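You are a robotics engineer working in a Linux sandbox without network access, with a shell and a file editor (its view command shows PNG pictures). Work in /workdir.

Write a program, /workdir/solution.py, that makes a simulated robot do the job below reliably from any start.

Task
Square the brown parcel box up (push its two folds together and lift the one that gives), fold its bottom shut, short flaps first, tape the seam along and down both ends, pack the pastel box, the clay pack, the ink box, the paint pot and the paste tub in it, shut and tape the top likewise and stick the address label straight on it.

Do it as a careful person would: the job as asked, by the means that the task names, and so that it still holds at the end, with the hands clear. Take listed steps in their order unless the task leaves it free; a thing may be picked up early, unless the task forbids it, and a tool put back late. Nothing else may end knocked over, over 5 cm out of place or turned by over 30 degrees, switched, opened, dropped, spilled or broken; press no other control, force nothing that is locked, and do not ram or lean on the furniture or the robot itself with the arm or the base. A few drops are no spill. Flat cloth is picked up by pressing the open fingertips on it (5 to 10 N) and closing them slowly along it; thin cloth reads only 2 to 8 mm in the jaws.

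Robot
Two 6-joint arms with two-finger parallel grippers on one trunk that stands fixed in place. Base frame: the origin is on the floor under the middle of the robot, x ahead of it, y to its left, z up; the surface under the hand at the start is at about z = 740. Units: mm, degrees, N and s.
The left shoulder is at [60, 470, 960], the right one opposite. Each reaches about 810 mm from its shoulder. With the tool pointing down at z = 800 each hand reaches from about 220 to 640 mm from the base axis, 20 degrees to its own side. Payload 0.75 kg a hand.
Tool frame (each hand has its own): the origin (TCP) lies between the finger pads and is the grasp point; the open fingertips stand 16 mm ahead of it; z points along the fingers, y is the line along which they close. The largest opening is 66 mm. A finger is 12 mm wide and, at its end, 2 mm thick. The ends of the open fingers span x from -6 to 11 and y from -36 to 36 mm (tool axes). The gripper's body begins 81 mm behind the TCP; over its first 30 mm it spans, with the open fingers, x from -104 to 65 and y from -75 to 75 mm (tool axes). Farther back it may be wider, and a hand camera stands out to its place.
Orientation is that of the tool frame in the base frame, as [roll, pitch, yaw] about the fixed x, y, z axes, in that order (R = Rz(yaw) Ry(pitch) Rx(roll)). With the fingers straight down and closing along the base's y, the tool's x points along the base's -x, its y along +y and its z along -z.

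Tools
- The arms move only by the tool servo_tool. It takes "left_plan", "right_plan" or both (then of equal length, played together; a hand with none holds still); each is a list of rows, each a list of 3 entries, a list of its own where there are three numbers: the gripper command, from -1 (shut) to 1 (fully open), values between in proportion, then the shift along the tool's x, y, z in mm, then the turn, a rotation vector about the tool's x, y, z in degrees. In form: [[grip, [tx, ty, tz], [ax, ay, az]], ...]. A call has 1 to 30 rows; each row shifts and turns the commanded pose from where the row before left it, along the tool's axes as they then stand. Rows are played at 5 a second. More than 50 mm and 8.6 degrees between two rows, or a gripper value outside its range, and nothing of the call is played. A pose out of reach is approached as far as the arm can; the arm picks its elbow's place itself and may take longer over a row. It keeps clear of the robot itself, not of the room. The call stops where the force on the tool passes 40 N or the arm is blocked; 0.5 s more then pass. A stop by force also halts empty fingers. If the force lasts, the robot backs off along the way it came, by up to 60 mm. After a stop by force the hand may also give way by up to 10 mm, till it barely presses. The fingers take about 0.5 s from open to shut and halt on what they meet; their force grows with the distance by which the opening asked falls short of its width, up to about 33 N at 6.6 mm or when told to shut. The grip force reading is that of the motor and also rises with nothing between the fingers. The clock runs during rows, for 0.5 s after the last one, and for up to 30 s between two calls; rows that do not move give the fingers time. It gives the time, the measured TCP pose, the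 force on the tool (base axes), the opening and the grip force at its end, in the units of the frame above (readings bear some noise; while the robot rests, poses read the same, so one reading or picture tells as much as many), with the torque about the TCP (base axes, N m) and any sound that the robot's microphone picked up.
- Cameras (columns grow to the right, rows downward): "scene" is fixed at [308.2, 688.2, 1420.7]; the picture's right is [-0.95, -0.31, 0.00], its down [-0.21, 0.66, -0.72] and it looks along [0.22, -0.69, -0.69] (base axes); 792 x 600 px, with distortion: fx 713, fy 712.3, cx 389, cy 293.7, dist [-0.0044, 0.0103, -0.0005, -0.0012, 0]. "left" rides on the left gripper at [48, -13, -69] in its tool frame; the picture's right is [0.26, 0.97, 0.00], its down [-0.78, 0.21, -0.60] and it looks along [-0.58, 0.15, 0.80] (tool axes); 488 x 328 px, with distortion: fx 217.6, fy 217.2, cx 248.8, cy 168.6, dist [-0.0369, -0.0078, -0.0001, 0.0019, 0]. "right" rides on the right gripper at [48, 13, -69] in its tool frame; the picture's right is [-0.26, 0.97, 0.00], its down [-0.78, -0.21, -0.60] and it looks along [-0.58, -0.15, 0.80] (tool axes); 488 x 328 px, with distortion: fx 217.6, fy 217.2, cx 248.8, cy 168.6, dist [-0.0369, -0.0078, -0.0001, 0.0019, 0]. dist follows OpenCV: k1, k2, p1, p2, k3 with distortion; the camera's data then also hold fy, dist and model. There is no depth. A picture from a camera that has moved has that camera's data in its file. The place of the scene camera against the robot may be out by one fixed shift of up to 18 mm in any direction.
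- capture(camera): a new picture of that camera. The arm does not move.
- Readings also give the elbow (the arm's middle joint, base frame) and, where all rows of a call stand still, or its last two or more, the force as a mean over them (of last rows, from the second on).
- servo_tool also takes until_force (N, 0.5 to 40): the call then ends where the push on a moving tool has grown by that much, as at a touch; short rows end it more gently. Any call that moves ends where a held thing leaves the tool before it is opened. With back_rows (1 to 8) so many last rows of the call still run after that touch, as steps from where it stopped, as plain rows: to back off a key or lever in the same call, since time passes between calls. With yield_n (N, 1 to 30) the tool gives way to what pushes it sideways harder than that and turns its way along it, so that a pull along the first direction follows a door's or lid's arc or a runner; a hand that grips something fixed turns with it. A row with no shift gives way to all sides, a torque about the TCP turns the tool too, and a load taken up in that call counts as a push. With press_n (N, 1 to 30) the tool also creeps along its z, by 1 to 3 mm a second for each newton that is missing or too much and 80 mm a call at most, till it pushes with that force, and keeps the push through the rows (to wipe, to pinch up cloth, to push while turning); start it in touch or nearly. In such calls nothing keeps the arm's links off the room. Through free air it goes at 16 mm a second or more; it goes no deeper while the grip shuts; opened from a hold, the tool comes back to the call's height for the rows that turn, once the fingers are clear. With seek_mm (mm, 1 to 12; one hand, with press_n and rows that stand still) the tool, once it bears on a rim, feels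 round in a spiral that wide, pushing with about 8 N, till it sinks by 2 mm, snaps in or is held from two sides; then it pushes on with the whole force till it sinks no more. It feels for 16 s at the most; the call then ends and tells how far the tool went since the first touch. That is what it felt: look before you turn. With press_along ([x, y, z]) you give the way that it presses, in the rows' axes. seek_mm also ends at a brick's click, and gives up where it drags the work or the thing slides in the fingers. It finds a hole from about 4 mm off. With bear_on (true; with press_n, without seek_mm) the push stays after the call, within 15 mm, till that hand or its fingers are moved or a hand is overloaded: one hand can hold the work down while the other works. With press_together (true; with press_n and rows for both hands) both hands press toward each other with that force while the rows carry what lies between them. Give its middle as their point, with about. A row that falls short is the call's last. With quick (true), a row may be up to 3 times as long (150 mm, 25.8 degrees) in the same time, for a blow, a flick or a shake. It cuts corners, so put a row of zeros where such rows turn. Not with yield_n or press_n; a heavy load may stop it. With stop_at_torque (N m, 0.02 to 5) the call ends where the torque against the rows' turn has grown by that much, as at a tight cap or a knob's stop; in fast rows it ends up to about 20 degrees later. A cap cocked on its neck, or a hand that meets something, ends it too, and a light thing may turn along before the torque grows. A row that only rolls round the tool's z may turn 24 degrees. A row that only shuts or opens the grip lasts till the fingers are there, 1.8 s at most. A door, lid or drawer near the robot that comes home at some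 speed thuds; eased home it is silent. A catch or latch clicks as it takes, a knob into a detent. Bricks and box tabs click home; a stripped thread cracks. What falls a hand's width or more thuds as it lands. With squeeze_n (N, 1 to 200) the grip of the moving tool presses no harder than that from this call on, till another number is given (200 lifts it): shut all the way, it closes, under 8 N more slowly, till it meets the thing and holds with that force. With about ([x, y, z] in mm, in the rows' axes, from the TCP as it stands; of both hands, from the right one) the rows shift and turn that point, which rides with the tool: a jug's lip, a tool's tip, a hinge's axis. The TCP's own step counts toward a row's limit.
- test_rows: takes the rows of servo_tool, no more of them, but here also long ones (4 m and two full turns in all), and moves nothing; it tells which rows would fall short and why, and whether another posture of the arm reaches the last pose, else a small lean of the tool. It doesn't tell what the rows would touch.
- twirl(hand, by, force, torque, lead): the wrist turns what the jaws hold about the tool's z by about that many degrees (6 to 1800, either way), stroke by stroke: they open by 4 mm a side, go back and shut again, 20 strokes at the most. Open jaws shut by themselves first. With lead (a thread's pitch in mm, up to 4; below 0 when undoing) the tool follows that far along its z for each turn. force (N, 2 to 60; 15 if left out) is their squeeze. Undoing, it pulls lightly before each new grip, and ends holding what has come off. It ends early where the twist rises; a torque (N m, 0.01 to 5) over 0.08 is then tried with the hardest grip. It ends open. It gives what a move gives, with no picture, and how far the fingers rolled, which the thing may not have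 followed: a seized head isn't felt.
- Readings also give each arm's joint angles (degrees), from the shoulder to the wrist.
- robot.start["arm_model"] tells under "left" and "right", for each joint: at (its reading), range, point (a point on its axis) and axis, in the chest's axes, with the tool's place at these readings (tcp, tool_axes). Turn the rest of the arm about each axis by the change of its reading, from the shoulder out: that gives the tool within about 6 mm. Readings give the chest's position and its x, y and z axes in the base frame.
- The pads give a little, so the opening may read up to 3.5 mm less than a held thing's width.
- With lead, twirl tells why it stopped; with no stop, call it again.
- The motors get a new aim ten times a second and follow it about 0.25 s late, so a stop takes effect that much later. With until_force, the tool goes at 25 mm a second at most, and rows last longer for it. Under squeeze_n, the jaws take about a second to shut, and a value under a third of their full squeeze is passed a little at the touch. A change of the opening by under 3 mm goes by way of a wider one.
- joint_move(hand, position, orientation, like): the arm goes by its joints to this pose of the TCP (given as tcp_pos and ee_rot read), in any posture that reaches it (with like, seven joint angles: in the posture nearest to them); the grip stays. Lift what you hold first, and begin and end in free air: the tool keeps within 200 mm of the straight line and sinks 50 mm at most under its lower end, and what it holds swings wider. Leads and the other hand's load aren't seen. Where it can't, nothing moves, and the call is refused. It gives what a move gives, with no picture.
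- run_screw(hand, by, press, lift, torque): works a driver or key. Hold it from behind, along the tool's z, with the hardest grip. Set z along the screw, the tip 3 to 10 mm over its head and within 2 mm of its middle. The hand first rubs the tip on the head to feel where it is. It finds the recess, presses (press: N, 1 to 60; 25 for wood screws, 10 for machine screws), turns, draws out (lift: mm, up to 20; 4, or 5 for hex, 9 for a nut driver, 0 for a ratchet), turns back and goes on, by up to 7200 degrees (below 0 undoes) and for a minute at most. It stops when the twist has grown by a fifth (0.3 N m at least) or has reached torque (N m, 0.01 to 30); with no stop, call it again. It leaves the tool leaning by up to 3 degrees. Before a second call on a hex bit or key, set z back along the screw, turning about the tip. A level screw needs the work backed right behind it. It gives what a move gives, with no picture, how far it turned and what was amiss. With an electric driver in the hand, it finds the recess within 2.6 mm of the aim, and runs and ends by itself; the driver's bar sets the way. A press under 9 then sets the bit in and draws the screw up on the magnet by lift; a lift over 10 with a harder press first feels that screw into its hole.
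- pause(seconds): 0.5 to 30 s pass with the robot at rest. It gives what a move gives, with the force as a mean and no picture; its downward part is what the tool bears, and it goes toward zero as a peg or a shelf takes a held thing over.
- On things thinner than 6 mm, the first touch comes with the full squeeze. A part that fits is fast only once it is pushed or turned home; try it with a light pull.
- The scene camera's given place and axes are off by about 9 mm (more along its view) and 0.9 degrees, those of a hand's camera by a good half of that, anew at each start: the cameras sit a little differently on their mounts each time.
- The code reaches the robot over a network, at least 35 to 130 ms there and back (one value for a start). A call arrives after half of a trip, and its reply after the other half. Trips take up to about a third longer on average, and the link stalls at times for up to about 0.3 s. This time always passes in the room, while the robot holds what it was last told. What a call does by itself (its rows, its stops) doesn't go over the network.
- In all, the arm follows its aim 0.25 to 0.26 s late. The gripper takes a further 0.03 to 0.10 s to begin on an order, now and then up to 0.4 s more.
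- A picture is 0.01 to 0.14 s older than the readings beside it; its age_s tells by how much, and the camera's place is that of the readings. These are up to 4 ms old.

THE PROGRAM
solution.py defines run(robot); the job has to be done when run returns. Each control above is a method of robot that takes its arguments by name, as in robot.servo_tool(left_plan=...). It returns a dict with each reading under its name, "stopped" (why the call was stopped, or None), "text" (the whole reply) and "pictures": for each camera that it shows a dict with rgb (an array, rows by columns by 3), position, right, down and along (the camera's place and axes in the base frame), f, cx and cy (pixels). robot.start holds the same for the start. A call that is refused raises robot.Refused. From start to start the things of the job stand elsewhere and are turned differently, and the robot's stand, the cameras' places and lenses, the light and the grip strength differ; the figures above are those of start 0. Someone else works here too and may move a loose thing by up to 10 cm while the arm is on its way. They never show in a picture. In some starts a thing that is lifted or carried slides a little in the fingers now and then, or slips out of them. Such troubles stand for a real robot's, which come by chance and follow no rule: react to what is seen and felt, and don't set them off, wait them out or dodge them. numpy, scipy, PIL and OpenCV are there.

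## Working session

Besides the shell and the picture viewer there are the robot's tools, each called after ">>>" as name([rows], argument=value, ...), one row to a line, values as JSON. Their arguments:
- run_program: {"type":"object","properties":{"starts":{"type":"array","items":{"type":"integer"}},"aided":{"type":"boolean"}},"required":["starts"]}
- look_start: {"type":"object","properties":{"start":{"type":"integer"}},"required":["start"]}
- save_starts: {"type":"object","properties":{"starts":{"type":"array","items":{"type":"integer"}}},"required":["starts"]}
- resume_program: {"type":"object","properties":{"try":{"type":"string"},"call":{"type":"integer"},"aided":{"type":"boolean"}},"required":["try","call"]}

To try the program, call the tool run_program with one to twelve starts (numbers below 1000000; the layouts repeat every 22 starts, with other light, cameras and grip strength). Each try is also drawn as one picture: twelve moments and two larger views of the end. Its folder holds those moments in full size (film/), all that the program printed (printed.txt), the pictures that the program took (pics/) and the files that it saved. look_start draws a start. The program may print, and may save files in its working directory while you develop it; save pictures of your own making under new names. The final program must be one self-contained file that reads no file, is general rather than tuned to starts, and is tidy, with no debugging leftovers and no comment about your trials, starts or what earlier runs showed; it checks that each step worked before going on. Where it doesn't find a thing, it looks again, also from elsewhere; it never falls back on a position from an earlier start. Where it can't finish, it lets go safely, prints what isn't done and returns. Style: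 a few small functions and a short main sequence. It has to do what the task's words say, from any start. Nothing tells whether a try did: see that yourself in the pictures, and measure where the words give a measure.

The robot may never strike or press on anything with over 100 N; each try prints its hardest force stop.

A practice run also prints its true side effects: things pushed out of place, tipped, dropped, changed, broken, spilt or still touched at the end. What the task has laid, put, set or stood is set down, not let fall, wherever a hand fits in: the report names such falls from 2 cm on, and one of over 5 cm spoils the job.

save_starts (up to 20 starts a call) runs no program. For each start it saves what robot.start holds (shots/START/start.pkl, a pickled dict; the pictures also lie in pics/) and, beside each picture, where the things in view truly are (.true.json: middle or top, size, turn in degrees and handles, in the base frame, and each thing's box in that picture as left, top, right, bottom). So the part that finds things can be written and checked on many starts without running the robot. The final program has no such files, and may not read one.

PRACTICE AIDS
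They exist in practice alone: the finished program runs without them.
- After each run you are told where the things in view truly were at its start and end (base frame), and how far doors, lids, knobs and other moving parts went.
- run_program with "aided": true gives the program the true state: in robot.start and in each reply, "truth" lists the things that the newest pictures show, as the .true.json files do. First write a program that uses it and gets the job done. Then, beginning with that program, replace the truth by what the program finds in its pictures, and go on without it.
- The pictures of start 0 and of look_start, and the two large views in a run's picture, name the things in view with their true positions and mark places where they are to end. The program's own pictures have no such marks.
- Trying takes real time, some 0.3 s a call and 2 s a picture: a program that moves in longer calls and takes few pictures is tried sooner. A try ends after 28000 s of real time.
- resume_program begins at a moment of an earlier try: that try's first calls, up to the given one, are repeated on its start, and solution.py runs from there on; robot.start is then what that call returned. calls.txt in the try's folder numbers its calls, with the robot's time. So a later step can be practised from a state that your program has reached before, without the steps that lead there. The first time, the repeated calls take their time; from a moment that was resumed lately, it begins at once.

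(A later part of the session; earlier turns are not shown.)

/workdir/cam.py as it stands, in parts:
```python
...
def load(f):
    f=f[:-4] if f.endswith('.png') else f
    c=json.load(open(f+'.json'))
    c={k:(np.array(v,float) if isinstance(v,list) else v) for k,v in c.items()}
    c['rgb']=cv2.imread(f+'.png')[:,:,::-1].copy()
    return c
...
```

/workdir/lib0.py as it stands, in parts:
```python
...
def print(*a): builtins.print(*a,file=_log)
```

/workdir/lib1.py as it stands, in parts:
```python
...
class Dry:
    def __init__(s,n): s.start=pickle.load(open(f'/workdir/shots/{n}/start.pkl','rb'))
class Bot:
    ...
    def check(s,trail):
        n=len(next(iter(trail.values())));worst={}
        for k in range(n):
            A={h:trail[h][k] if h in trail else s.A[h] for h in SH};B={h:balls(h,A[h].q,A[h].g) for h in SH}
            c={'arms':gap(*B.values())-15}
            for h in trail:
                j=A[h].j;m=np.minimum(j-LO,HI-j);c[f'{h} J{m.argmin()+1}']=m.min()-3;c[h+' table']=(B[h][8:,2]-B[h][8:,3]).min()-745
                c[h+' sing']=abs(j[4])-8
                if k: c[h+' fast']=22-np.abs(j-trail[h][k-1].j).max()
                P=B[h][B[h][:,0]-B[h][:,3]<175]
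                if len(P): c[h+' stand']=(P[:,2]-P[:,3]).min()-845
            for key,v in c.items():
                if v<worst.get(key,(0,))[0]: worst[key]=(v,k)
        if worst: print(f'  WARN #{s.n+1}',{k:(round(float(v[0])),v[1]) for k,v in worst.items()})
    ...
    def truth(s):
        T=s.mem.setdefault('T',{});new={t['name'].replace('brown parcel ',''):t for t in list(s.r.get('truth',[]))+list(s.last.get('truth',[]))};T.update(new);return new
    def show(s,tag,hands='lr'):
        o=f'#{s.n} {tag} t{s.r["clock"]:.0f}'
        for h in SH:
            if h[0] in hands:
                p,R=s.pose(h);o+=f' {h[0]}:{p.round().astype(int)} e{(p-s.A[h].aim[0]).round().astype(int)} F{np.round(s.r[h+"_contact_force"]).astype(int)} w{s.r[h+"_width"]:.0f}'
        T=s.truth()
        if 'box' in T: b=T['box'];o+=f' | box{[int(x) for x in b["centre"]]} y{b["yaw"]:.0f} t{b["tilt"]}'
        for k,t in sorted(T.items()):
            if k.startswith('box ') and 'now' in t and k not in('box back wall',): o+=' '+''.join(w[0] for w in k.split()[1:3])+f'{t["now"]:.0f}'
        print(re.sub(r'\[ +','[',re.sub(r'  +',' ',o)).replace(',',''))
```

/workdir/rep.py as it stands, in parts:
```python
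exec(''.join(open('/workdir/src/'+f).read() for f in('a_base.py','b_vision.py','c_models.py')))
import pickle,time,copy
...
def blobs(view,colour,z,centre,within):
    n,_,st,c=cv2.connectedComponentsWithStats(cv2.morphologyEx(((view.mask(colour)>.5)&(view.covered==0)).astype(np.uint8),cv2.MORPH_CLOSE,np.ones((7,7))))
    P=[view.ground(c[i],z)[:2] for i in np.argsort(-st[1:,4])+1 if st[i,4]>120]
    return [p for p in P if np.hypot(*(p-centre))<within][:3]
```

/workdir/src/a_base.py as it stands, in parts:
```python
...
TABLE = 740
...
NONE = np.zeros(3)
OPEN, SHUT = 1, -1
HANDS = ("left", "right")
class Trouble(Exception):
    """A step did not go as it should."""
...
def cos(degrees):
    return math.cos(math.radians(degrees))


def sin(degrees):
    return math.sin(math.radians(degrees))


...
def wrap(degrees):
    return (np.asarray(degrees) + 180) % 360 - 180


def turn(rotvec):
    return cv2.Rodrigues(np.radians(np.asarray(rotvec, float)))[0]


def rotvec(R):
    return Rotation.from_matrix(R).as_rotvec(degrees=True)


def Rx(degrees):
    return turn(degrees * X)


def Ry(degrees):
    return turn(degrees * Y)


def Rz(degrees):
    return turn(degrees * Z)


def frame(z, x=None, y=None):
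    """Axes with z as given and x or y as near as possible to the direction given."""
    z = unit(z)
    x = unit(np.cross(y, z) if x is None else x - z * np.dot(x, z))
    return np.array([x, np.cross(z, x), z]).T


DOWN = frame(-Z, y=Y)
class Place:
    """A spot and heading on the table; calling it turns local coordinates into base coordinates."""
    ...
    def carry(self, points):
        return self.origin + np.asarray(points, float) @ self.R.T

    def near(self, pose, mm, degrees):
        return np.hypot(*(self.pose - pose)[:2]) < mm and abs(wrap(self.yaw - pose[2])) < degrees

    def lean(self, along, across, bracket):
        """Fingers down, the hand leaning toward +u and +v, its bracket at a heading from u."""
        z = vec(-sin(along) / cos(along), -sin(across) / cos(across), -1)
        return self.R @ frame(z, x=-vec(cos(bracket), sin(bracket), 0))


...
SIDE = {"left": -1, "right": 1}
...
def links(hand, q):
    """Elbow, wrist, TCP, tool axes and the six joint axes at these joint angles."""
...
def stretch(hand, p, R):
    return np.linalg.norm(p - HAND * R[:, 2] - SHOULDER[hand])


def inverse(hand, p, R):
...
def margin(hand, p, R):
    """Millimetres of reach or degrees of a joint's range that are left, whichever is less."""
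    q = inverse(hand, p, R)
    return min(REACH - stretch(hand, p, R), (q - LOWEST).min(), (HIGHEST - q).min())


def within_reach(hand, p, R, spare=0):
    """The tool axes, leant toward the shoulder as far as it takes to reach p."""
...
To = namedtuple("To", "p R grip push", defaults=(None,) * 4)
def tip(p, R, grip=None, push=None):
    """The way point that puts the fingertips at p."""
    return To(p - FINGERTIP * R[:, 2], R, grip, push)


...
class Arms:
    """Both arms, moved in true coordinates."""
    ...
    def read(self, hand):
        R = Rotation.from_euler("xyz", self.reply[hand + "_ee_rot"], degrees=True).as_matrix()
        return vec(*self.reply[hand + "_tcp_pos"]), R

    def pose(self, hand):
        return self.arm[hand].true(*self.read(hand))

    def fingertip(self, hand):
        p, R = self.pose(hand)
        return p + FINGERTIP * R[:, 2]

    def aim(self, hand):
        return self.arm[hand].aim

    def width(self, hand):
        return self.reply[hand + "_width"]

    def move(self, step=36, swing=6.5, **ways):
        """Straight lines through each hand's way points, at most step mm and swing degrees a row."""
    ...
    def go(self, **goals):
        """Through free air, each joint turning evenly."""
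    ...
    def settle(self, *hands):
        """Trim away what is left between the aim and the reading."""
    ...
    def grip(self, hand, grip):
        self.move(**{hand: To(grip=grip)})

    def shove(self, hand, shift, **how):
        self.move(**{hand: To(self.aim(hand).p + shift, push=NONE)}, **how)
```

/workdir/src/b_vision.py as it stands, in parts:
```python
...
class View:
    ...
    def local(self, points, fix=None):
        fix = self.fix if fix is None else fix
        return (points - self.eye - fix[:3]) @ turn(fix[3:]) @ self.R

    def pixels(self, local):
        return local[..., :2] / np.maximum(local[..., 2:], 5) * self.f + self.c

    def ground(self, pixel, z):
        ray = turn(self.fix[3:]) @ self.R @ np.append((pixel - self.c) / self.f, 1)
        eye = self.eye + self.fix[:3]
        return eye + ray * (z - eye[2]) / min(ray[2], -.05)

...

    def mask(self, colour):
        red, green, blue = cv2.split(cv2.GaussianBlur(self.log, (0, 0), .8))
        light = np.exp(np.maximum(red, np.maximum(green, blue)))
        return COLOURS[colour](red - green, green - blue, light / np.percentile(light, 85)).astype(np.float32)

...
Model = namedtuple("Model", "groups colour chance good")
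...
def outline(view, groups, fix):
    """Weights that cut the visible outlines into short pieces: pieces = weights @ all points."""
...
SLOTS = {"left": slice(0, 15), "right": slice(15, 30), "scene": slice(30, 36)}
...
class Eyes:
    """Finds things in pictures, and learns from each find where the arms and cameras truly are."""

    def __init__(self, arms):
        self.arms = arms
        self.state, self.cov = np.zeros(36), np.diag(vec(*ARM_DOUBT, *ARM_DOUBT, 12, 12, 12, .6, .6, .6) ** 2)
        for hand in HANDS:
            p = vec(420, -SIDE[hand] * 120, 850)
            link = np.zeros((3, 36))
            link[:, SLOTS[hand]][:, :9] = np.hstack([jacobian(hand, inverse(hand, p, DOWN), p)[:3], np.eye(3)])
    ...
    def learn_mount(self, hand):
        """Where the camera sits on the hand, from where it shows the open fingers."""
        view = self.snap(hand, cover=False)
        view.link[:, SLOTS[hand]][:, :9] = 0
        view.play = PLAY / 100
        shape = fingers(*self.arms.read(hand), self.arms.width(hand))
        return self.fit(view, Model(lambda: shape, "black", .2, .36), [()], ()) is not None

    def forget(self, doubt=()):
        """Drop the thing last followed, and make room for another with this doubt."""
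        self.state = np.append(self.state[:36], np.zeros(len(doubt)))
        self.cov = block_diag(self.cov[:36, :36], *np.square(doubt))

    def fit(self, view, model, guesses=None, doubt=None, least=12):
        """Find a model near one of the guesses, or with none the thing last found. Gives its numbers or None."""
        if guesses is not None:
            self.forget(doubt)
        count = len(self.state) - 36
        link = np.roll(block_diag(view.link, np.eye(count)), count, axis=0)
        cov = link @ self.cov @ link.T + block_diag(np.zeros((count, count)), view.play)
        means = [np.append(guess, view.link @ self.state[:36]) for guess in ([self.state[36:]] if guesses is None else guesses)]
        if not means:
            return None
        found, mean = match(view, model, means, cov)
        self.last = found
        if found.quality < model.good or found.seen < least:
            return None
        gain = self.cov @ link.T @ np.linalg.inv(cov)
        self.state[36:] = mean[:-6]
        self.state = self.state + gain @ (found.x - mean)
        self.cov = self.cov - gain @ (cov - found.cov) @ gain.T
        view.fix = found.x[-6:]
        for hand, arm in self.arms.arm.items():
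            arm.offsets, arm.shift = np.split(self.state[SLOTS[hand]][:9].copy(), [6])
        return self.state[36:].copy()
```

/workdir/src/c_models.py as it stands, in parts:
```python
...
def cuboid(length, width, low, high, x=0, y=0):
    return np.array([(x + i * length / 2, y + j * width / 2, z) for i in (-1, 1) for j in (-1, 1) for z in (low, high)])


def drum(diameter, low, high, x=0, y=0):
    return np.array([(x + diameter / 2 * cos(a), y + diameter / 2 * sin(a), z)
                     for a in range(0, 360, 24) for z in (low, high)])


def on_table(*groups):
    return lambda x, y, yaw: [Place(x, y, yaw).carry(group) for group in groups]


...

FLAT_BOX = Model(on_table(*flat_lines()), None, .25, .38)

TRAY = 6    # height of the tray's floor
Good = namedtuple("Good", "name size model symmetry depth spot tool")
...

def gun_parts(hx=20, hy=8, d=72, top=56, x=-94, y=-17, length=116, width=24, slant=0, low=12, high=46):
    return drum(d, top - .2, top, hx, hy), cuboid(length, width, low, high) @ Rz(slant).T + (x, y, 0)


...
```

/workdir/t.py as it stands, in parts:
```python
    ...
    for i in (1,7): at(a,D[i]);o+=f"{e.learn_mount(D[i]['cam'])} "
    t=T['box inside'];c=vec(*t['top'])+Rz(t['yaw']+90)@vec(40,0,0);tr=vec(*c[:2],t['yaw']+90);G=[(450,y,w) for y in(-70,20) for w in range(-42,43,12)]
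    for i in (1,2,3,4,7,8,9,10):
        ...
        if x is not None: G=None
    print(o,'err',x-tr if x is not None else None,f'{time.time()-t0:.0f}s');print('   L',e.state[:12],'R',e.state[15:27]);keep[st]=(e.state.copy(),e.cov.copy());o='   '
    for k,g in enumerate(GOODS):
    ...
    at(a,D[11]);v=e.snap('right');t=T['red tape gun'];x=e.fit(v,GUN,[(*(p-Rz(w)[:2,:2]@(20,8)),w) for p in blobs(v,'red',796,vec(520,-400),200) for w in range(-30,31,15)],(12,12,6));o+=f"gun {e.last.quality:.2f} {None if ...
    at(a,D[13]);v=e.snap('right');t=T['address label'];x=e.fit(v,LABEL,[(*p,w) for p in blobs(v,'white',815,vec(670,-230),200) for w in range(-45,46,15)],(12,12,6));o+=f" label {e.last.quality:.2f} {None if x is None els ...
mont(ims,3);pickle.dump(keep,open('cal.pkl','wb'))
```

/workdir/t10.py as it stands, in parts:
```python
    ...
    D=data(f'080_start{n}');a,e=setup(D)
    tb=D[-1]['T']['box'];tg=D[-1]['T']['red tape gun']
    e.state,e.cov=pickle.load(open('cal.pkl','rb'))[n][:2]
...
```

```bash
cd /workdir; python - <<'E'
import re
a=open('src/a_base.py').read()
a=a.replace('''    def shove(self, hand, shift, **how):
        self.move(**{hand: To(self.aim(hand).p + shift, push=NONE)}, **how)
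''','''    def shove(self, hand, shift, **how):
        self.move(**{hand: To(self.aim(hand).p + shift, push=NONE)}, **how)

    def rest(self, seconds=.5):
        self.reply = self.robot.pause(seconds=seconds)
''')
open('src/a_base.py','w').write(a)
b=open('src/b_vision.py').read()
b+='''
    def locate(self, views, model, guesses, doubt, agree=2):
        """Find a model in at least so many of the views. Gives its numbers or None."""
        state, cov = self.state, self.cov
        for first in views[:len(views) - agree + 1]:
            if self.fit(first, model, guesses(first) if callable(guesses) else guesses, doubt) is not None:
                if 1 + sum(self.fit(view, model) is not None for view in views if view is not first) >= agree:
                    return self.state[36:].copy()
            self.believe(state, cov)
        return None
'''
b=b.replace('''        self.state = self.state + gain @ (found.x - mean)
        self.cov = self.cov - gain @ (cov - found.cov) @ gain.T
        view.fix = found.x[-6:]
        for hand, arm in self.arms.arm.items():
            arm.offsets, arm.shift = np.split(self.state[SLOTS[hand]][:9].copy(), [6])
        return self.state[36:].copy()
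''','''        self.believe(self.state + gain @ (found.x - mean), self.cov - gain @ (cov - found.cov) @ gain.T)
        view.fix = found.x[-6:]
        return self.state[36:].copy()
''').replace('''    def forget(self, doubt=()):''','''    def believe(self, state, cov):
        self.state, self.cov = state.copy(), cov
        for hand, arm in self.arms.arm.items():
            arm.offsets, arm.shift = np.split(state[SLOTS[hand]][:9].copy(), [6])

    def forget(self, doubt=()):''')
b=b.replace('''    def mask(self, colour):''','''    def blobs(self, colour, z, centre, within):
        """Where the largest patches of a colour lie, if they are at height z."""
        patches = ((self.mask(colour) > .5) & (self.covered == 0)).astype(np.uint8)
        _, _, stats, middles = cv2.connectedComponentsWithStats(cv2.morphologyEx(patches, cv2.MORPH_CLOSE, np.ones((5, 5))))
        spots = [self.ground(middles[k], z)[:2] for k in 1 + np.argsort(-stats[1:, 4]) if stats[k, 4] > 100]
        return [spot for spot in spots if np.hypot(*(spot - centre[:2])) < within][:3]

    def mask(self, colour):''')
open('src/b_vision.py','w').write(b)
c=open('src/c_models.py').read()
c=c[:c.index('def gun_parts')].rstrip()+'''
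GUN = Model(on_table(drum(72, 55.8, 56, 37, 10.3), cuboid(127, 20.5, 16.5, 41.5, -87.5, -17)), "red", .2, .45)
'''
c=c.replace('''TRAY = 6 ''','''ON_END = np.array([-Z, X, -Y]).T    # turns the lying box so that its bottom flaps point up


def tube(angle, low=-126):
    """Walls and creases of the box about its middle, its walls meeting at this angle."""
    corners = [(i * 111.7 + k * 81.7 * cos(angle), k * 81.7 * sin(angle)) for i, k in ((1, 1), (-1, 1), (-1, -1), (1, -1))]
    groups = []
    for a, b, end in zip(corners, corners[1:] + corners[:1], (126, 122.5) * 2):
        groups.append([(*a, max(low, -end)), (*b, max(low, -end)), (*b, end), (*a, end)])
        groups += [[(*a, z), (*b, z)] for z in (80 - end, end - 80) if z > low + 10]
    return [np.array(group) for group in groups]


def lying_middle(angle):
    return vec(0, -81.7 * cos(angle), 1.7 + 81.7 * sin(angle))


def lying(x, y, yaw, angle):
    return [Place(x, y, yaw).carry(group @ ON_END + lying_middle(angle)) for group in tube(angle)]


def standing(x, y, yaw, angle):
    return [Place(x, y, yaw).carry(group + 126 * Z) for group in tube(angle)]


LYING_BOX = Model(lying, None, .25, .38)
STANDING_BOX = Model(standing, None, .25, .38)

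TRAY = 6 ''')
open('src/c_models.py','w').write(c)
E
cat > src/d_look.py <<'E'


# ---------------------------------------------------------------- looking

class Worker(Arms):
    """The arms, the eyes and what is known of the job."""

    def __init__(self, robot):
        super().__init__(robot)
        self.eyes = Eyes(self)
        self.box = self.angle = self.gun = None


def park(hand):
    return To(vec(320, -SIDE[hand] * 330, 1040), DOWN, OPEN)


def viewpoint(hand, eye, target, top):
    """The way point that puts the camera at eye, aimed at the target, with about this heading at the picture's top."""
    side = SIDE[hand]
    camera = frame(vec(-.58, -.15 * side, .8), x=vec(-.26 * side, .97, 0))
    for roll in sorted(range(-180, 180, 10), key=abs):
        R = frame(target - eye, y=-vec(cos(top), sin(top), 0)) @ Rz(roll) @ Rx(-10) @ camera.T
        p = eye - R @ vec(48, 13 * side, -69)
        if margin(hand, p, R) > 12:
            return To(p, R, OPEN)
    raise Trouble(f"the {hand} camera cannot look at {np.round(target)}")


def look(bot, target, **spots):
    """Pictures of the target from spots given as x, y, z from it and the heading at the picture's top."""
    bot.go(**{hand: viewpoint(hand, target + spot[:3], target, spot[3]) for hand, spot in spots.items()})
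    bot.rest()
    return [bot.eyes.snap(hand) for hand in spots]


def find(bot, name, model, guesses, doubt, target, rounds, agree=2):
    """Look from one round of spots after the other until enough pictures agree on where the thing is."""
    views = []
    for spots in rounds:
        views = look(bot, target, **spots) + views
        found = bot.eyes.locate(views, model, guesses, doubt, agree)
        if found is not None:
            return found
    raise Trouble(f"I cannot find the {name}")


def both(x, y, z, top):
    """A spot for the left camera and its mirror image for the right one."""
    return {"left": (x, y, z, top), "right": (x, -y, z, -top)}


FROM_ABOVE = (both(-30, 150, 330, -20), both(-110, 190, 290, -90), both(30, 140, 290, -50))
FROM_BESIDE = (both(-70, 220, 240, -70), both(10, 210, 260, -90), both(-120, 170, 260, -55))


def find_flat_box(bot, target):
    guesses = [(target[0], target[1] + y, yaw) for y in (20, 110) for yaw in range(-42, 43, 12)]
    bot.box = Place(*find(bot, "flat box", FLAT_BOX, guesses, (35, 35, 5), target, FROM_ABOVE))


def find_tube(bot, model, angles):
    """Look again for the opened box, which should lie or stand about where it was left."""
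    target, rounds = (bot.box(0, -60, 40), FROM_ABOVE) if model is LYING_BOX else (bot.box(0, 0, 160), FROM_BESIDE)
    guesses = [(*bot.box.pose, angle) for angle in angles]
    *pose, bot.angle = find(bot, "opened box", model, guesses, (16, 16, 5, 4), target, rounds)
    bot.box = Place(*pose)


def find_gun(bot):
    target = vec(500, -400, 770) if bot.gun is None else bot.gun(0, 0, 30)
    rounds = [{"right": spot} for spot in ((-40, 0, 290, 0), (-100, 60, 300, -30), (-20, -60, 280, 40))]

    def guesses(view):
        return [(*(hub - Rz(yaw)[:2, :2] @ (37, 10)), yaw)
                for hub in view.blobs("red", TABLE + 56, target, 230) for yaw in range(-45, 46, 15)]
    bot.gun = Place(*find(bot, "tape gun", GUN, guesses, (10, 10, 6), target, rounds, 1))


def survey(bot):
    """find the box and the tape gun"""
    unlearnt = [hand for hand in HANDS if not bot.eyes.learn_mount(hand)]
    bot.go(left=park("left"), right=park("right"))
    find_gun(bot)
    target = vec(455, -100, TABLE)
    for spots in FROM_ABOVE[1:]:
        bot.views += look(bot, target, **spots)
        unlearnt = [hand for hand in unlearnt if not bot.eyes.learn_mount(hand)]
    find_flat_box(bot, target)
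    for view in bot.views:
        bot.eyes.fit(view, FLAT_BOX)
    bot.box = Place(*bot.eyes.state[36:])
E
sed -i 's/    for spots in FROM_ABOVE\[1:\]:/    views = []\n    for spots in FROM_ABOVE[1:]:/; s/bot\.views/views/' src/d_look.py
cat > src/e_box.py <<'E'


# ---------------------------------------------------------------- opening the box

def corner(p, R, grip=None, push=None, side=1):
    """The way point that puts a corner of the shut fingertips at p."""
    return tip(p - 6 * side * R[:, 0], R, grip, push)


def make_room(bot):
    """slide the flat box to where both hands can work on it"""
    gun = bot.gun.pose
    goal = vec(min(450, gun[0] - 45), np.clip(gun[1] + 385, -25, max(5, bot.box.pose[1]) + 10), 0)

    def fingertips(place, z, push=NONE):
        return {"left": tip(place(0, 60, z), place.lean(0, 8, 90), SHUT, push),
                "right": tip(place(0, -200, z), place.lean(0, -8, 90), SHUT, push)}
    for _ in range(3):
        box = bot.box
        if box.near(goal, 14, 5):
            return
        bot.go(**fingertips(box, 130))
        bot.move(**fingertips(box, 25))
        bot.move(step=8, **fingertips(box, 3, -6 * Z))
        path = [fingertips(Place(*pose), 3, -6 * Z) for pose in np.linspace(box.pose, goal, 5)[1:]]
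        bot.move(step=10, swing=3, **{hand: [ways[hand] for ways in path] for hand in HANDS})
        bot.settle(*HANDS)
        bot.move(step=10, **fingertips(Place(*goal), 30))
        bot.move(**fingertips(Place(*goal), 130))
        find_flat_box(bot, Place(*goal)(0, -80, 0))
    if not bot.box.near(goal, 30, 10):
        raise Trouble("the flat box does not slide")


def crack_open(bot):
    """Push the two folds together and lift the right one, which is the one that gives."""
    box, u = bot.box, -8
    left, right = box.lean(0, 10, 90), box.lean(0, -24, 90)
    bot.go(left=tip(box(u, 130, 130), left, SHUT), right=corner(box(u, -290, 130), right, SHUT))
    bot.move(left=tip(box(u, 127, 20), left), right=corner(box(u, -290, 20), right))
    bot.settle(*HANDS)
    bot.move(step=4, left=tip(box(u, 127, -8), left), right=corner(box(u, -290, -4), right))
    low = box.local(bot.fingertip("right") + 6 * right[:, 0])[2] + 2.5
    bot.move(right=corner(box(u, -290, low + 2), right))
    bot.move(step=3, right=corner(box(u, -275, low), right))
    bot.settle("right")
    for angle, force in ((2, 7), (6, 11), (11, 10), (18, 6), (28, 3), (40, 1.5), (52, 1), (62, 1)):
        fold = box(u, -115 - 160 * cos(angle), low + 160 * (sin(angle) - sin(2)))
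        bot.move(step=6, right=corner(fold, right, push=force * box.v), left=To(push=(1 - force) * box.v - force / 2 * Z))
    bot.move(step=12, right=[corner(box(u, -248, 113), right, push=NONE), corner(box(u, -290, 120), right)], left=To(push=NONE))
    bot.move(left=tip(box(u, 150, 150), left), right=corner(box(u, -290, 200), right))


def bend_over(bot):
    """Pin the lower wall by its flap and swing the other walls past upright, to break the creases in."""
    box, u = bot.box, -8
    left, right = box.R @ Rz(-22) @ Ry(-48) @ DOWN, box.lean(0, -24, 90)

    def wall(angle, force=0):
        v, z = (-115 - 160 * cos(angle), 160 * sin(angle) - 17) if angle <= 80 else (
            -110 - 140 * cos(angle) - 3.4 * sin(angle), 3.4 + 140 * sin(angle) - 3.4 * cos(angle))
        return corner(box(u, v, z), right, push=force * box.v, side=-1)
    bot.go(left=corner(box(-150, -30, 160), left, SHUT), right=corner(box(u, -290, 160), right, SHUT, side=-1))
    bot.move(left=corner(box(-145, -55, 20), left), right=corner(box(u, -282, 20), right, side=-1))
    bot.settle(*HANDS)
    bot.move(step=6, left=[corner(box(-115, -60, 9), left), corner(box(-113, -60, -6), left, push=-3 * Z)])
    bot.move(step=6, right=wall(13, 4))
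    bot.move(step=10, right=[wall(*at) for at in ((25, 3), (40, 2), (60, 1.5), (80, 1), (100, 1), (112, 1), (124, 1))])
    bot.move(step=15, right=[wall(95), wall(60)])
    bot.move(step=20, right=corner(box(u, -260, 220), right, side=-1),
             left=[corner(box(-116, -60, 15), left, push=NONE), corner(box(-165, -40, 60), left), corner(box(-170, 20, 220), left)])


def flap_grip(middle, Q, angle, hand, bend, grip=None, back=0):
    """A hand's grip on its long bottom flap, the box turned by Q from lying and the hand tilted outward by bend."""
    side = SIDE[hand]
    along, z = (-80, X) if hand == "left" else (0, Rz(10) @ X)
    hinge = middle + Q @ vec(-46, -side * 80 * cos(angle), side * (80 * sin(angle) + 1.7))
    T = Q @ Ry(side * bend)
    return To(hinge + T @ (vec(-54, along, 0) - back * z), T @ frame(z, y=-Z), grip)


def pinch_flap(bot, hand):
    bot.grip(hand, SHUT)
    if not 1.2 < bot.width(hand) < 8:
        raise Trouble(f"the {hand} hand missed the flap")


def stand_up(bot):
    """Lift the lying box by its upper bottom flap and stand it on its top flaps."""
    box, angle = bot.box, bot.angle
    middle, place = box(*lying_middle(angle)), Place(425, -50, 0)

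    def hold(middle, Q=box.R, bend=20, **how):
        return flap_grip(middle, Q, angle, "right", bend, **how)
    bot.go(left=park("left"), right=hold(middle + 50 * Z, grip=OPEN, back=55))
    bot.move(right=hold(middle - 20 * Z, back=55))
    bot.move(step=12, right=hold(middle - 18 * Z))
    bot.move(step=5, right=hold(middle - 8 * Z))
    pinch_flap(bot, "right")
    bot.move(right=hold(middle + vec(-10, 0, 50)))
    swing = rotvec(box.R.T @ ON_END)
    bot.move(swing=4, right=[hold(place(*at), box.R @ turn(swing * share))
                             for share, at in ((1 / 3, (35, -10, 185)), (2 / 3, (15, -10, 190)), (1, (5, 0, 160)))])
    bot.move(step=5, right=hold(place(0, 0, 118), ON_END, 4))
    bot.grip("right", .6)
    bot.move(right=hold(place(0, 0, 126), ON_END, 4, back=80))
    bot.box = Place(410, -42, 0)


def shear(bot):
    """Take the box by both long bottom flaps, shear it well past square and set it down at the work place."""
    def hold(place, z, angle, hands=HANDS, **how):
        return {hand: flap_grip(place(0, 0, z), place.R @ ON_END, angle, hand, 6, **how) for hand in hands}
    box, angle, air = bot.box, bot.angle, Place(400, -20, 0)
    bot.go(**hold(box, 126, angle, grip=.6, back=90))
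    bot.settle(*HANDS)
    bot.move(step=12, **hold(box, 121, angle))
    for hand in HANDS:
        pinch_flap(bot, hand)
    bot.move(step=15, **hold(box, 150, angle))
    path = [hold(air, 150, at) for at in (*np.linspace(angle, 148, 7), *np.linspace(148, 92, 6))]
    bot.move(step=15, **{hand: [ways[hand] for ways in path] for hand in HANDS})
    bot.grip("left", .6)
    bot.move(left=[hold(air, 150, 92, back=75)["left"], To(vec(320, 200, 1050))])
    bot.box = Place(412, -55, -38)
    bot.move(swing=4, **hold(bot.box, 146, 90, ["right"]))
    bot.move(step=8, **hold(bot.box, 116, 90, ["right"]))
    bot.grip("right", .6)
    bot.move(**hold(bot.box, 146, 90, ["right"], back=60))


def open_box(bot):
    """square the box up"""
    for _ in range(3):
        crack_open(bot)
        find_tube(bot, LYING_BOX, (3, 13, 25))
        if bot.angle > 7:
            break
    else:
        raise Trouble("neither fold gives")


def open_box2(bot):
    """square the box up"""
    for _ in range(3):
        bend_over(bot)
        find_tube(bot, LYING_BOX, (15, 35, 48, 58, 68))
        if bot.angle > 40:
            break
    else:
        raise Trouble("the box falls flat again")


def stand(bot):
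    """stand the box on end"""
    stand_up(bot)
    find_tube(bot, STANDING_BOX, (60, 70, 80))


def square(bot):
    """shear"""
    shear(bot)
    find_tube(bot, STANDING_BOX, (75, 85))
E
cat > src/z_main.py <<'E'


STEPS = (survey, make_room, open_box, open_box2, stand, square)
E
cat > dev.py <<'E'
"""Development harness: logging against the truth, collision warnings, snapshots, watchdog."""
import sys,glob,pickle,signal,time,re,copy,os,traceback,builtins,warnings,types
warnings.simplefilter('ignore')
import numpy as np,cv2
cv2.setNumThreads(1)
np.set_printoptions(precision=1,suppress=True,linewidth=220)
SRC=''.join(open(f).read() for f in sorted(glob.glob('/workdir/src/*.py')))
import linecache
linecache.cache['build']=(len(SRC),None,SRC.splitlines(True),'build')
B=types.ModuleType('build');sys.modules['build']=B;exec(compile(SRC,'build','exec'),B.__dict__)
vec,Z=B.vec,B.Z
LOG=[None]
def log(*a):
    s=re.sub(r'\[ +','[',re.sub(r'  +',' ',' '.join(map(str,a)))).replace(',','')
    if LOG[0]: LOG[0].write(s+'\n');LOG[0].flush()
    elif 'WARN' in s or 'EXC' in s: builtins.print(s)
def I(v): return np.round(v).astype(int)
def where():
    f=sys._getframe(2);o=[]
    while f:
        if f.f_code.co_filename=='build' and 'self' not in f.f_code.co_varnames and not f.f_code.co_name.startswith('<'): o.append(f'{f.f_code.co_name}:{f.f_lineno-f.f_code.co_firstlineno}')
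        f=f.f_back
    return o[0] if o else '?'
def balls(h,p,R,g):
    q=B.inverse(h,p,R);el,w=B.links(h,q)[:2];o=16.5*(g+1);s=B.SIDE[h]
    A=[(0,k*(o+d),z,r) for k in(-1,1) for d,z,r in((1,10,6),(3,-4,9),(6,-20,14),(9,-42,22))]
    A+=[(0,y,-85,21) for y in(-60,-30,0,30,60)]+[(48,13*s,-69,16),(-10,0,-115,28),(-50,0,-118,22),(-82,0,-115,29),(0,0,-150,32),(0,0,-200,32)]
    A=np.array(A,float);P=np.c_[p+A[:,:3]@R.T,A[:,3]]
    return np.r_[P,[[*(w+(el-w)*t),30] for t in np.arange(.12,1.01,.11)]],q
def gap(A,C): return (np.linalg.norm(A[:,None,:3]-C[None,:,:3],axis=2)-A[:,None,3]-C[None,:,3]).min()
class Proxy:
    def __init__(s,robot,n=0): s.r,s.n,s.T,s.new,s.start,s.pic,s.k=robot,n,{},{},robot.start,None,0;s.Refused=robot.Refused;s.note(robot.start)
    def note(s,r):
        s.new={t['name'].replace('brown parcel ',''):t for t in r.get('truth',[])};s.T.update(s.new)
        for l in r.get('text','').split('\n'):
            if 'heard' in l: log(f'  #{s.n}',l)
    def __getattr__(s,k):
        def call(**kw):
            r=getattr(s.r,k)(**kw);s.n+=1;s.note(r)
            if k=='capture': s.pic=r['pictures'][kw['camera']]
            return r
        return call
    def state(s):
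        T=s.new;o=''
        if 'box' in T: b=T['box'];o+=f' | box{I(b["centre"])} y{b["yaw"]:.0f} t{b["tilt"]}'
        for k,t in sorted(T.items()):
            if k.startswith('box ') and 'now' in t and k!='box back wall' and abs(t['now'])>2.5 and not(k=='box right wall' and 'box left wall' in T): o+=' '+''.join(w[0] for w in k.split()[1:3])+f'{t["now"]:.0f}'
        return o
class Dry:
    class Refused(Exception): pass
    def __init__(s,n): s.start={k:v for k,v in pickle.load(open(f'/workdir/shots/{n}/start.pkl','rb')).items()};s.bot=None;s.rows=0
    def reply(s):
        r=dict(s.start,stopped=None,text='')
        for h,a in s.bot.arm.items():
            r[h+'_tcp_pos']=list(a.aim.p);r[h+'_ee_rot']=list(B.Rotation.from_matrix(a.aim.R).as_euler('xyz',degrees=True));r[h+'_width']=max(3,33*(a.aim.grip+1))
        return r
    def servo_tool(s,**k): s.rows+=max(map(len,k.values()))+2.5;return s.reply()
    def pause(s,**k): return s.reply()
    def capture(s,camera): return s.start
OBST={'h':None}
play0=B.Arms.play
def play(self,points):
    w=where();worst={};now={h:self.aim(h) for h in B.HANDS};last={};free=sys._getframe(2).f_code.co_name=='go'
    for k in range(len(next(iter(points.values())))):
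        now.update({h:p[k] for h,p in points.items()});A={h:balls(h,t.p,B.within_reach(h,t.p,t.R),t.grip) for h,t in now.items()};c={'arms':gap(A['left'][0],A['right'][0])-12}
        for h in points:
            P,q=A[h];m=np.minimum(q-B.LOWEST,B.HIGHEST-q);c[f'{h} J{m.argmin()+1}']=m.min()-2;c[h+' table']=(P[8:,2]-P[8:,3]).min()-743;c[h+' reach']=B.REACH+3-B.stretch(h,now[h].p,now[h].R)
            if h in last: c[h+' fast']=22-np.abs(q-last[h]).max()
            last[h]=q;N=P[P[:,0]-P[:,3]<175]
            if len(N): c[h+' stand']=(N[:,2]-N[:,3]).min()-840
            if free and OBST['h'] and self.box is not None:
                c[h+' box']=(np.linalg.norm(np.maximum(np.abs(self.box.local(P[:,:3]))-(114,84,OBST['h']),0),axis=1)-P[:,3]).min()-10
        for key,v in c.items():
            if v<worst.get(key,(0,))[0]: worst[key]=(v,k)
    if worst: log(f'  WARN {w}',{k:(round(float(v[0])),v[1]) for k,v in worst.items()})
    try: play0(self,points)
    finally:
        o=f'#{self.robot.n} {w} t{self.reply["clock"]:.0f}'
        for h in points: o+=f' {h[0]}:{I(self.fingertip(h))} e{I(self.pose(h)[0]-self.aim(h).p)} F{I(self.reply[h+"_contact_force"])} w{self.width(h):.0f}'
        log(o+self.robot.state())
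    for hook in HOOKS: hook(self,w)
HOOKS=[]
B.Arms.play=play
def over(v,model,x,col=(0,255,0),im=None):
    im=v.rgb.copy() if im is None else im;G=model.groups(*x[:-6]);W=B.outline(v,G,x[-6:])
    if len(W):
        for a,b in np.clip(v.pixels(W@v.local(np.vstack(G),x[-6:])),-2000,2000): cv2.line(im,tuple((a*16).astype(int)),tuple(((a*3+b*2)*3.2).astype(int)),col,1,cv2.LINE_AA,4)
    return im
def name_of(m): return next((k for k,v in vars(B).items() if v is m),None) or next((g.name.split()[0] for g in B.GOODS if g.model is m),m.colour or 'model')
def truth_of(name,T):
    try:
        if name in('FLAT_BOX','LYING_BOX'): b=T['box'];return vec(*b['centre'][:2],b['yaw']+90,*([wall(T)]*(name!='FLAT_BOX')))
        if name=='GUN': b=T['red tape gun'];return vec(*b['centre'][:2],b['yaw'])
        if name=='LABEL': b=T['address label'];return vec(*b['centre'][:2],b['yaw']+90)
        for g in B.GOODS:
            if g.name.startswith(name): return vec(*T[g.name]['centre'][:2],T[g.name]['yaw'])
        b=T['box'];yaw=(b['yaw']+128)%180-128;a=wall(T);S=B.Rz(yaw);k=1 if (vec(*b['centre'])-vec(*T['box inside']['top']))@S[:,1]>0 else -1
        c=vec(*b['centre'])-k*S@vec(81.7*B.cos(a),81.7*B.sin(a),0);return vec(*c[:2],yaw,a)
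    except Exception as e: return None
def wall(T): return T['box left wall']['now'] if 'box left wall' in T else T['box right wall']['now'] if 'box right wall' in T else 180-T['box back wall']['now']
snap0,fit0=B.Eyes.snap,B.Eyes.fit
def snap(self,camera,cover=True):
    v=snap0(self,camera,cover);r=self.arms.robot;v.n=r.n;v.T={**r.T};v.fresh=dict(r.new)
    if LOG[0]:
        pic=dict(r.pic);pic['rgb']=cv2.imencode('.jpg',np.asarray(pic['rgb'])[:,:,::-1],[cv2.IMWRITE_JPEG_QUALITY,97,cv2.IMWRITE_JPEG_SAMPLING_FACTOR,cv2.IMWRITE_JPEG_SAMPLING_FACTOR_444])[1]
        pickle.dump(dict(cam=camera,pic=pic,r={k:x for k,x in self.arms.reply.items() if k!='pictures'},T=v.T,state=self.state,cov=self.cov,where=where(),box=self.arms.box),open(f'ov/{r.n:03d}.pkl','wb'))
    return v
def fit(self,view,model,guesses=None,doubt=None,least=12):
    t0=time.time();self.last=None;x=fit0(self,view,model,guesses,doubt,least);m=self.last;name=name_of(model);t=truth_of(name,view.T)
    if m is None: log(f'  fit {name} #{view.n} no guess');return x
    k=len(m.x)-6;e=None if t is None or not k else B.wrap(m.x[:k][:len(t)]-t[:k])
    log(f'  fit {name} #{view.n} {view.camera} {"ok" if x is not None else "NO"} q{m.quality:.2f} n{m.seen} s{m.score:.0f} x{m.x[:k]} err{e} {time.time()-t0:.1f}s')
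    cv2.imwrite(f'ov/{view.n:03d}_{name}.jpg',over(view,model,m.x,(0,255,0) if x is not None else(255,0,255))[:,:,::-1]);return x
def make(upto=None,resume=None,limit=1800,extra=None):
    def run(robot):
        def alarm(*a): raise SystemError('watchdog')
        signal.signal(signal.SIGALRM,alarm);signal.alarm(limit);t0=time.time()
        dry=isinstance(robot,Dry)
        if not dry: LOG[0]=open('log.txt','w');os.makedirs('ov',exist_ok=True);B.Eyes.snap,B.Eyes.fit=snap,fit
        proxy=Proxy(robot);names=[s.__name__ for s in B.STEPS];first=0
        if resume and not dry:
            proxy.n,proxy.T,state=pickle.load(open(f'/workdir/runs/{resume[0]}/{resume[1]}.pkl','rb'));bot=B.Worker(proxy);eyes=state.pop('eyes');bot.__dict__.update(state);bot.eyes.state,bot.eyes.cov=eyes;first=names.index(resume[1])
        else: bot=B.Worker(proxy)
        if dry: robot.bot=bot
        step=None
        try:
            for step in B.STEPS[first:names.index(upto)+1 if upto else None]:
                log(f'== {step.__name__} #{proxy.n} real {time.time()-t0:.0f}')
                OBST['h']=HEIGHTS.get(step.__name__)
                if not dry: pickle.dump((proxy.n,proxy.T,{**{k:v for k,v in vars(bot).items() if k not in('robot','eyes','reply')},'reply':{k:v for k,v in bot.reply.items() if k!='pictures'},'eyes':(bot.eyes.state,bot.eyes.cov)}),open(f'{step.__name__}.pkl','wb'))
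                step(bot)
            if extra: extra(bot)
            builtins.print('DONE',f'{time.time()-t0:.0f}s');log('== done',bot.eyes.state[:12],bot.eyes.state[15:27])
        except Exception as e:
            tb=[f'{x.name}:{x.lineno}' for x in traceback.extract_tb(e.__traceback__)[1:]]
            log('EXC',repr(e)[:200],tb);dry or builtins.print('EXC',step and step.__name__,repr(e)[:120])
            if not dry and not isinstance(e,SystemError): proxy.capture(camera='scene')
        signal.alarm(0)
    return run
HEIGHTS={'square':252,'fold_bottom':252,'tape_bottom':176,'turn_over':176,'pack':172,'fold_top':172,'tape_top':95,'label':95}
E
cat > dry.py <<'E'
import sys;sys.path.insert(0,'/workdir')
from dev import *
L=pickle.load(open('/workdir/layouts.pkl','rb'))
for n in map(int,sys.argv[1:] or [11]):
    T={k.replace('brown parcel ',''):t for k,t in L[n%22].items()};t=T['box inside'];flat=vec(*(vec(*t['top'])+B.Rz(t['yaw']+90)@vec(40,0,0))[:2],t['yaw']+90);seen=[0]
    def locate(self,views,model,guesses,doubt,agree=2):
        name=name_of(model);bot=self.arms
        if name=='FLAT_BOX': x=flat if bot.box is None else vec(guesses[0][0],guesses[0][1]+60,0)
        elif name=='GUN': x=vec(496,flat[1]-365,0) if bot.gun is None else bot.gun.pose
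        elif name=='LABEL' or any(g.model is model for g in B.GOODS): x=truth_of(name,T)
        else: G=guesses(views[0]) if callable(guesses) else guesses;x=vec(*G[len(G)//2+(len(G)==5)])
        self.state=np.append(self.state[:36],x);return x
    B.Eyes.locate=locate;B.Eyes.fit=lambda s,*a,**k:s.state[36:];B.Eyes.learn_mount=lambda s,h:True
    if hasattr(B,'hold_of_gun'): B.hold_of_gun=lambda *a:None
    r=Dry(n);print('--',n);make(limit=200)(r);print('sim s',r.rows/5)
E
timeout 250 python dry.py 11 21 9 15 1
```

```text
-- 11
 WARN bend_over:12 {'left stand': (0 1)}
DONE 7s
sim s 178.4
-- 21
 WARN make_room:13 {'left reach': (-24 2) 'left J2': (-2 2)}
 WARN make_room:14 {'left J2': (-4 2) 'left reach': (-24 0)}
 WARN make_room:16 {'left J2': (-5 0) 'left reach': (-16 0)}
 WARN bend_over:12 {'left stand': (0 1)}
DONE 7s
sim s 173.7
-- 9
 WARN bend_over:12 {'left stand': (0 1)}
DONE 7s
sim s 179.6
-- 15
 WARN make_room:13 {'left reach': (-75 3) 'left J2': (-4 3)}
 WARN make_room:14 {'left J2': (-7 2) 'left reach': (-74 0)}
 WARN make_room:16 {'left J2': (-6 0) 'left reach': (-64 0)}
 WARN bend_over:12 {'left stand': (0 1)}
DONE 8s
sim s 179.6
-- 1
 WARN bend_over:12 {'left stand': (0 1)}
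DONE 7s
sim s 173.1
```

```bash
cd /workdir; sed -i 's/tip(place(0, 60, z), place.lean(0, 8, 90)/tip(place(-60, 80, z), place.lean(-12, 18, 90)/; s/tip(place(0, -200, z), place.lean(0, -8, 90)/tip(place(-20, -200, z), place.lean(0, -8, 90)/' src/e_box.py; timeout 250 python dry.py 21 15 12 17
cat > solution.py <<'E'
import sys; sys.path.insert(0,'/workdir')
import dev
run=dev.make(limit=900)
E
```

```text
-- 21
 WARN bend_over:12 {'left stand': (0 1)}
DONE 8s
sim s 173.5
-- 15
 WARN bend_over:12 {'left stand': (0 1)}
DONE 8s
sim s 179.2
-- 12
 WARN bend_over:12 {'left stand': (0 1)}
DONE 8s
sim s 180.4
-- 17
 WARN bend_over:12 {'left stand': (0 1)}
DONE 9s
sim s 179.2
```

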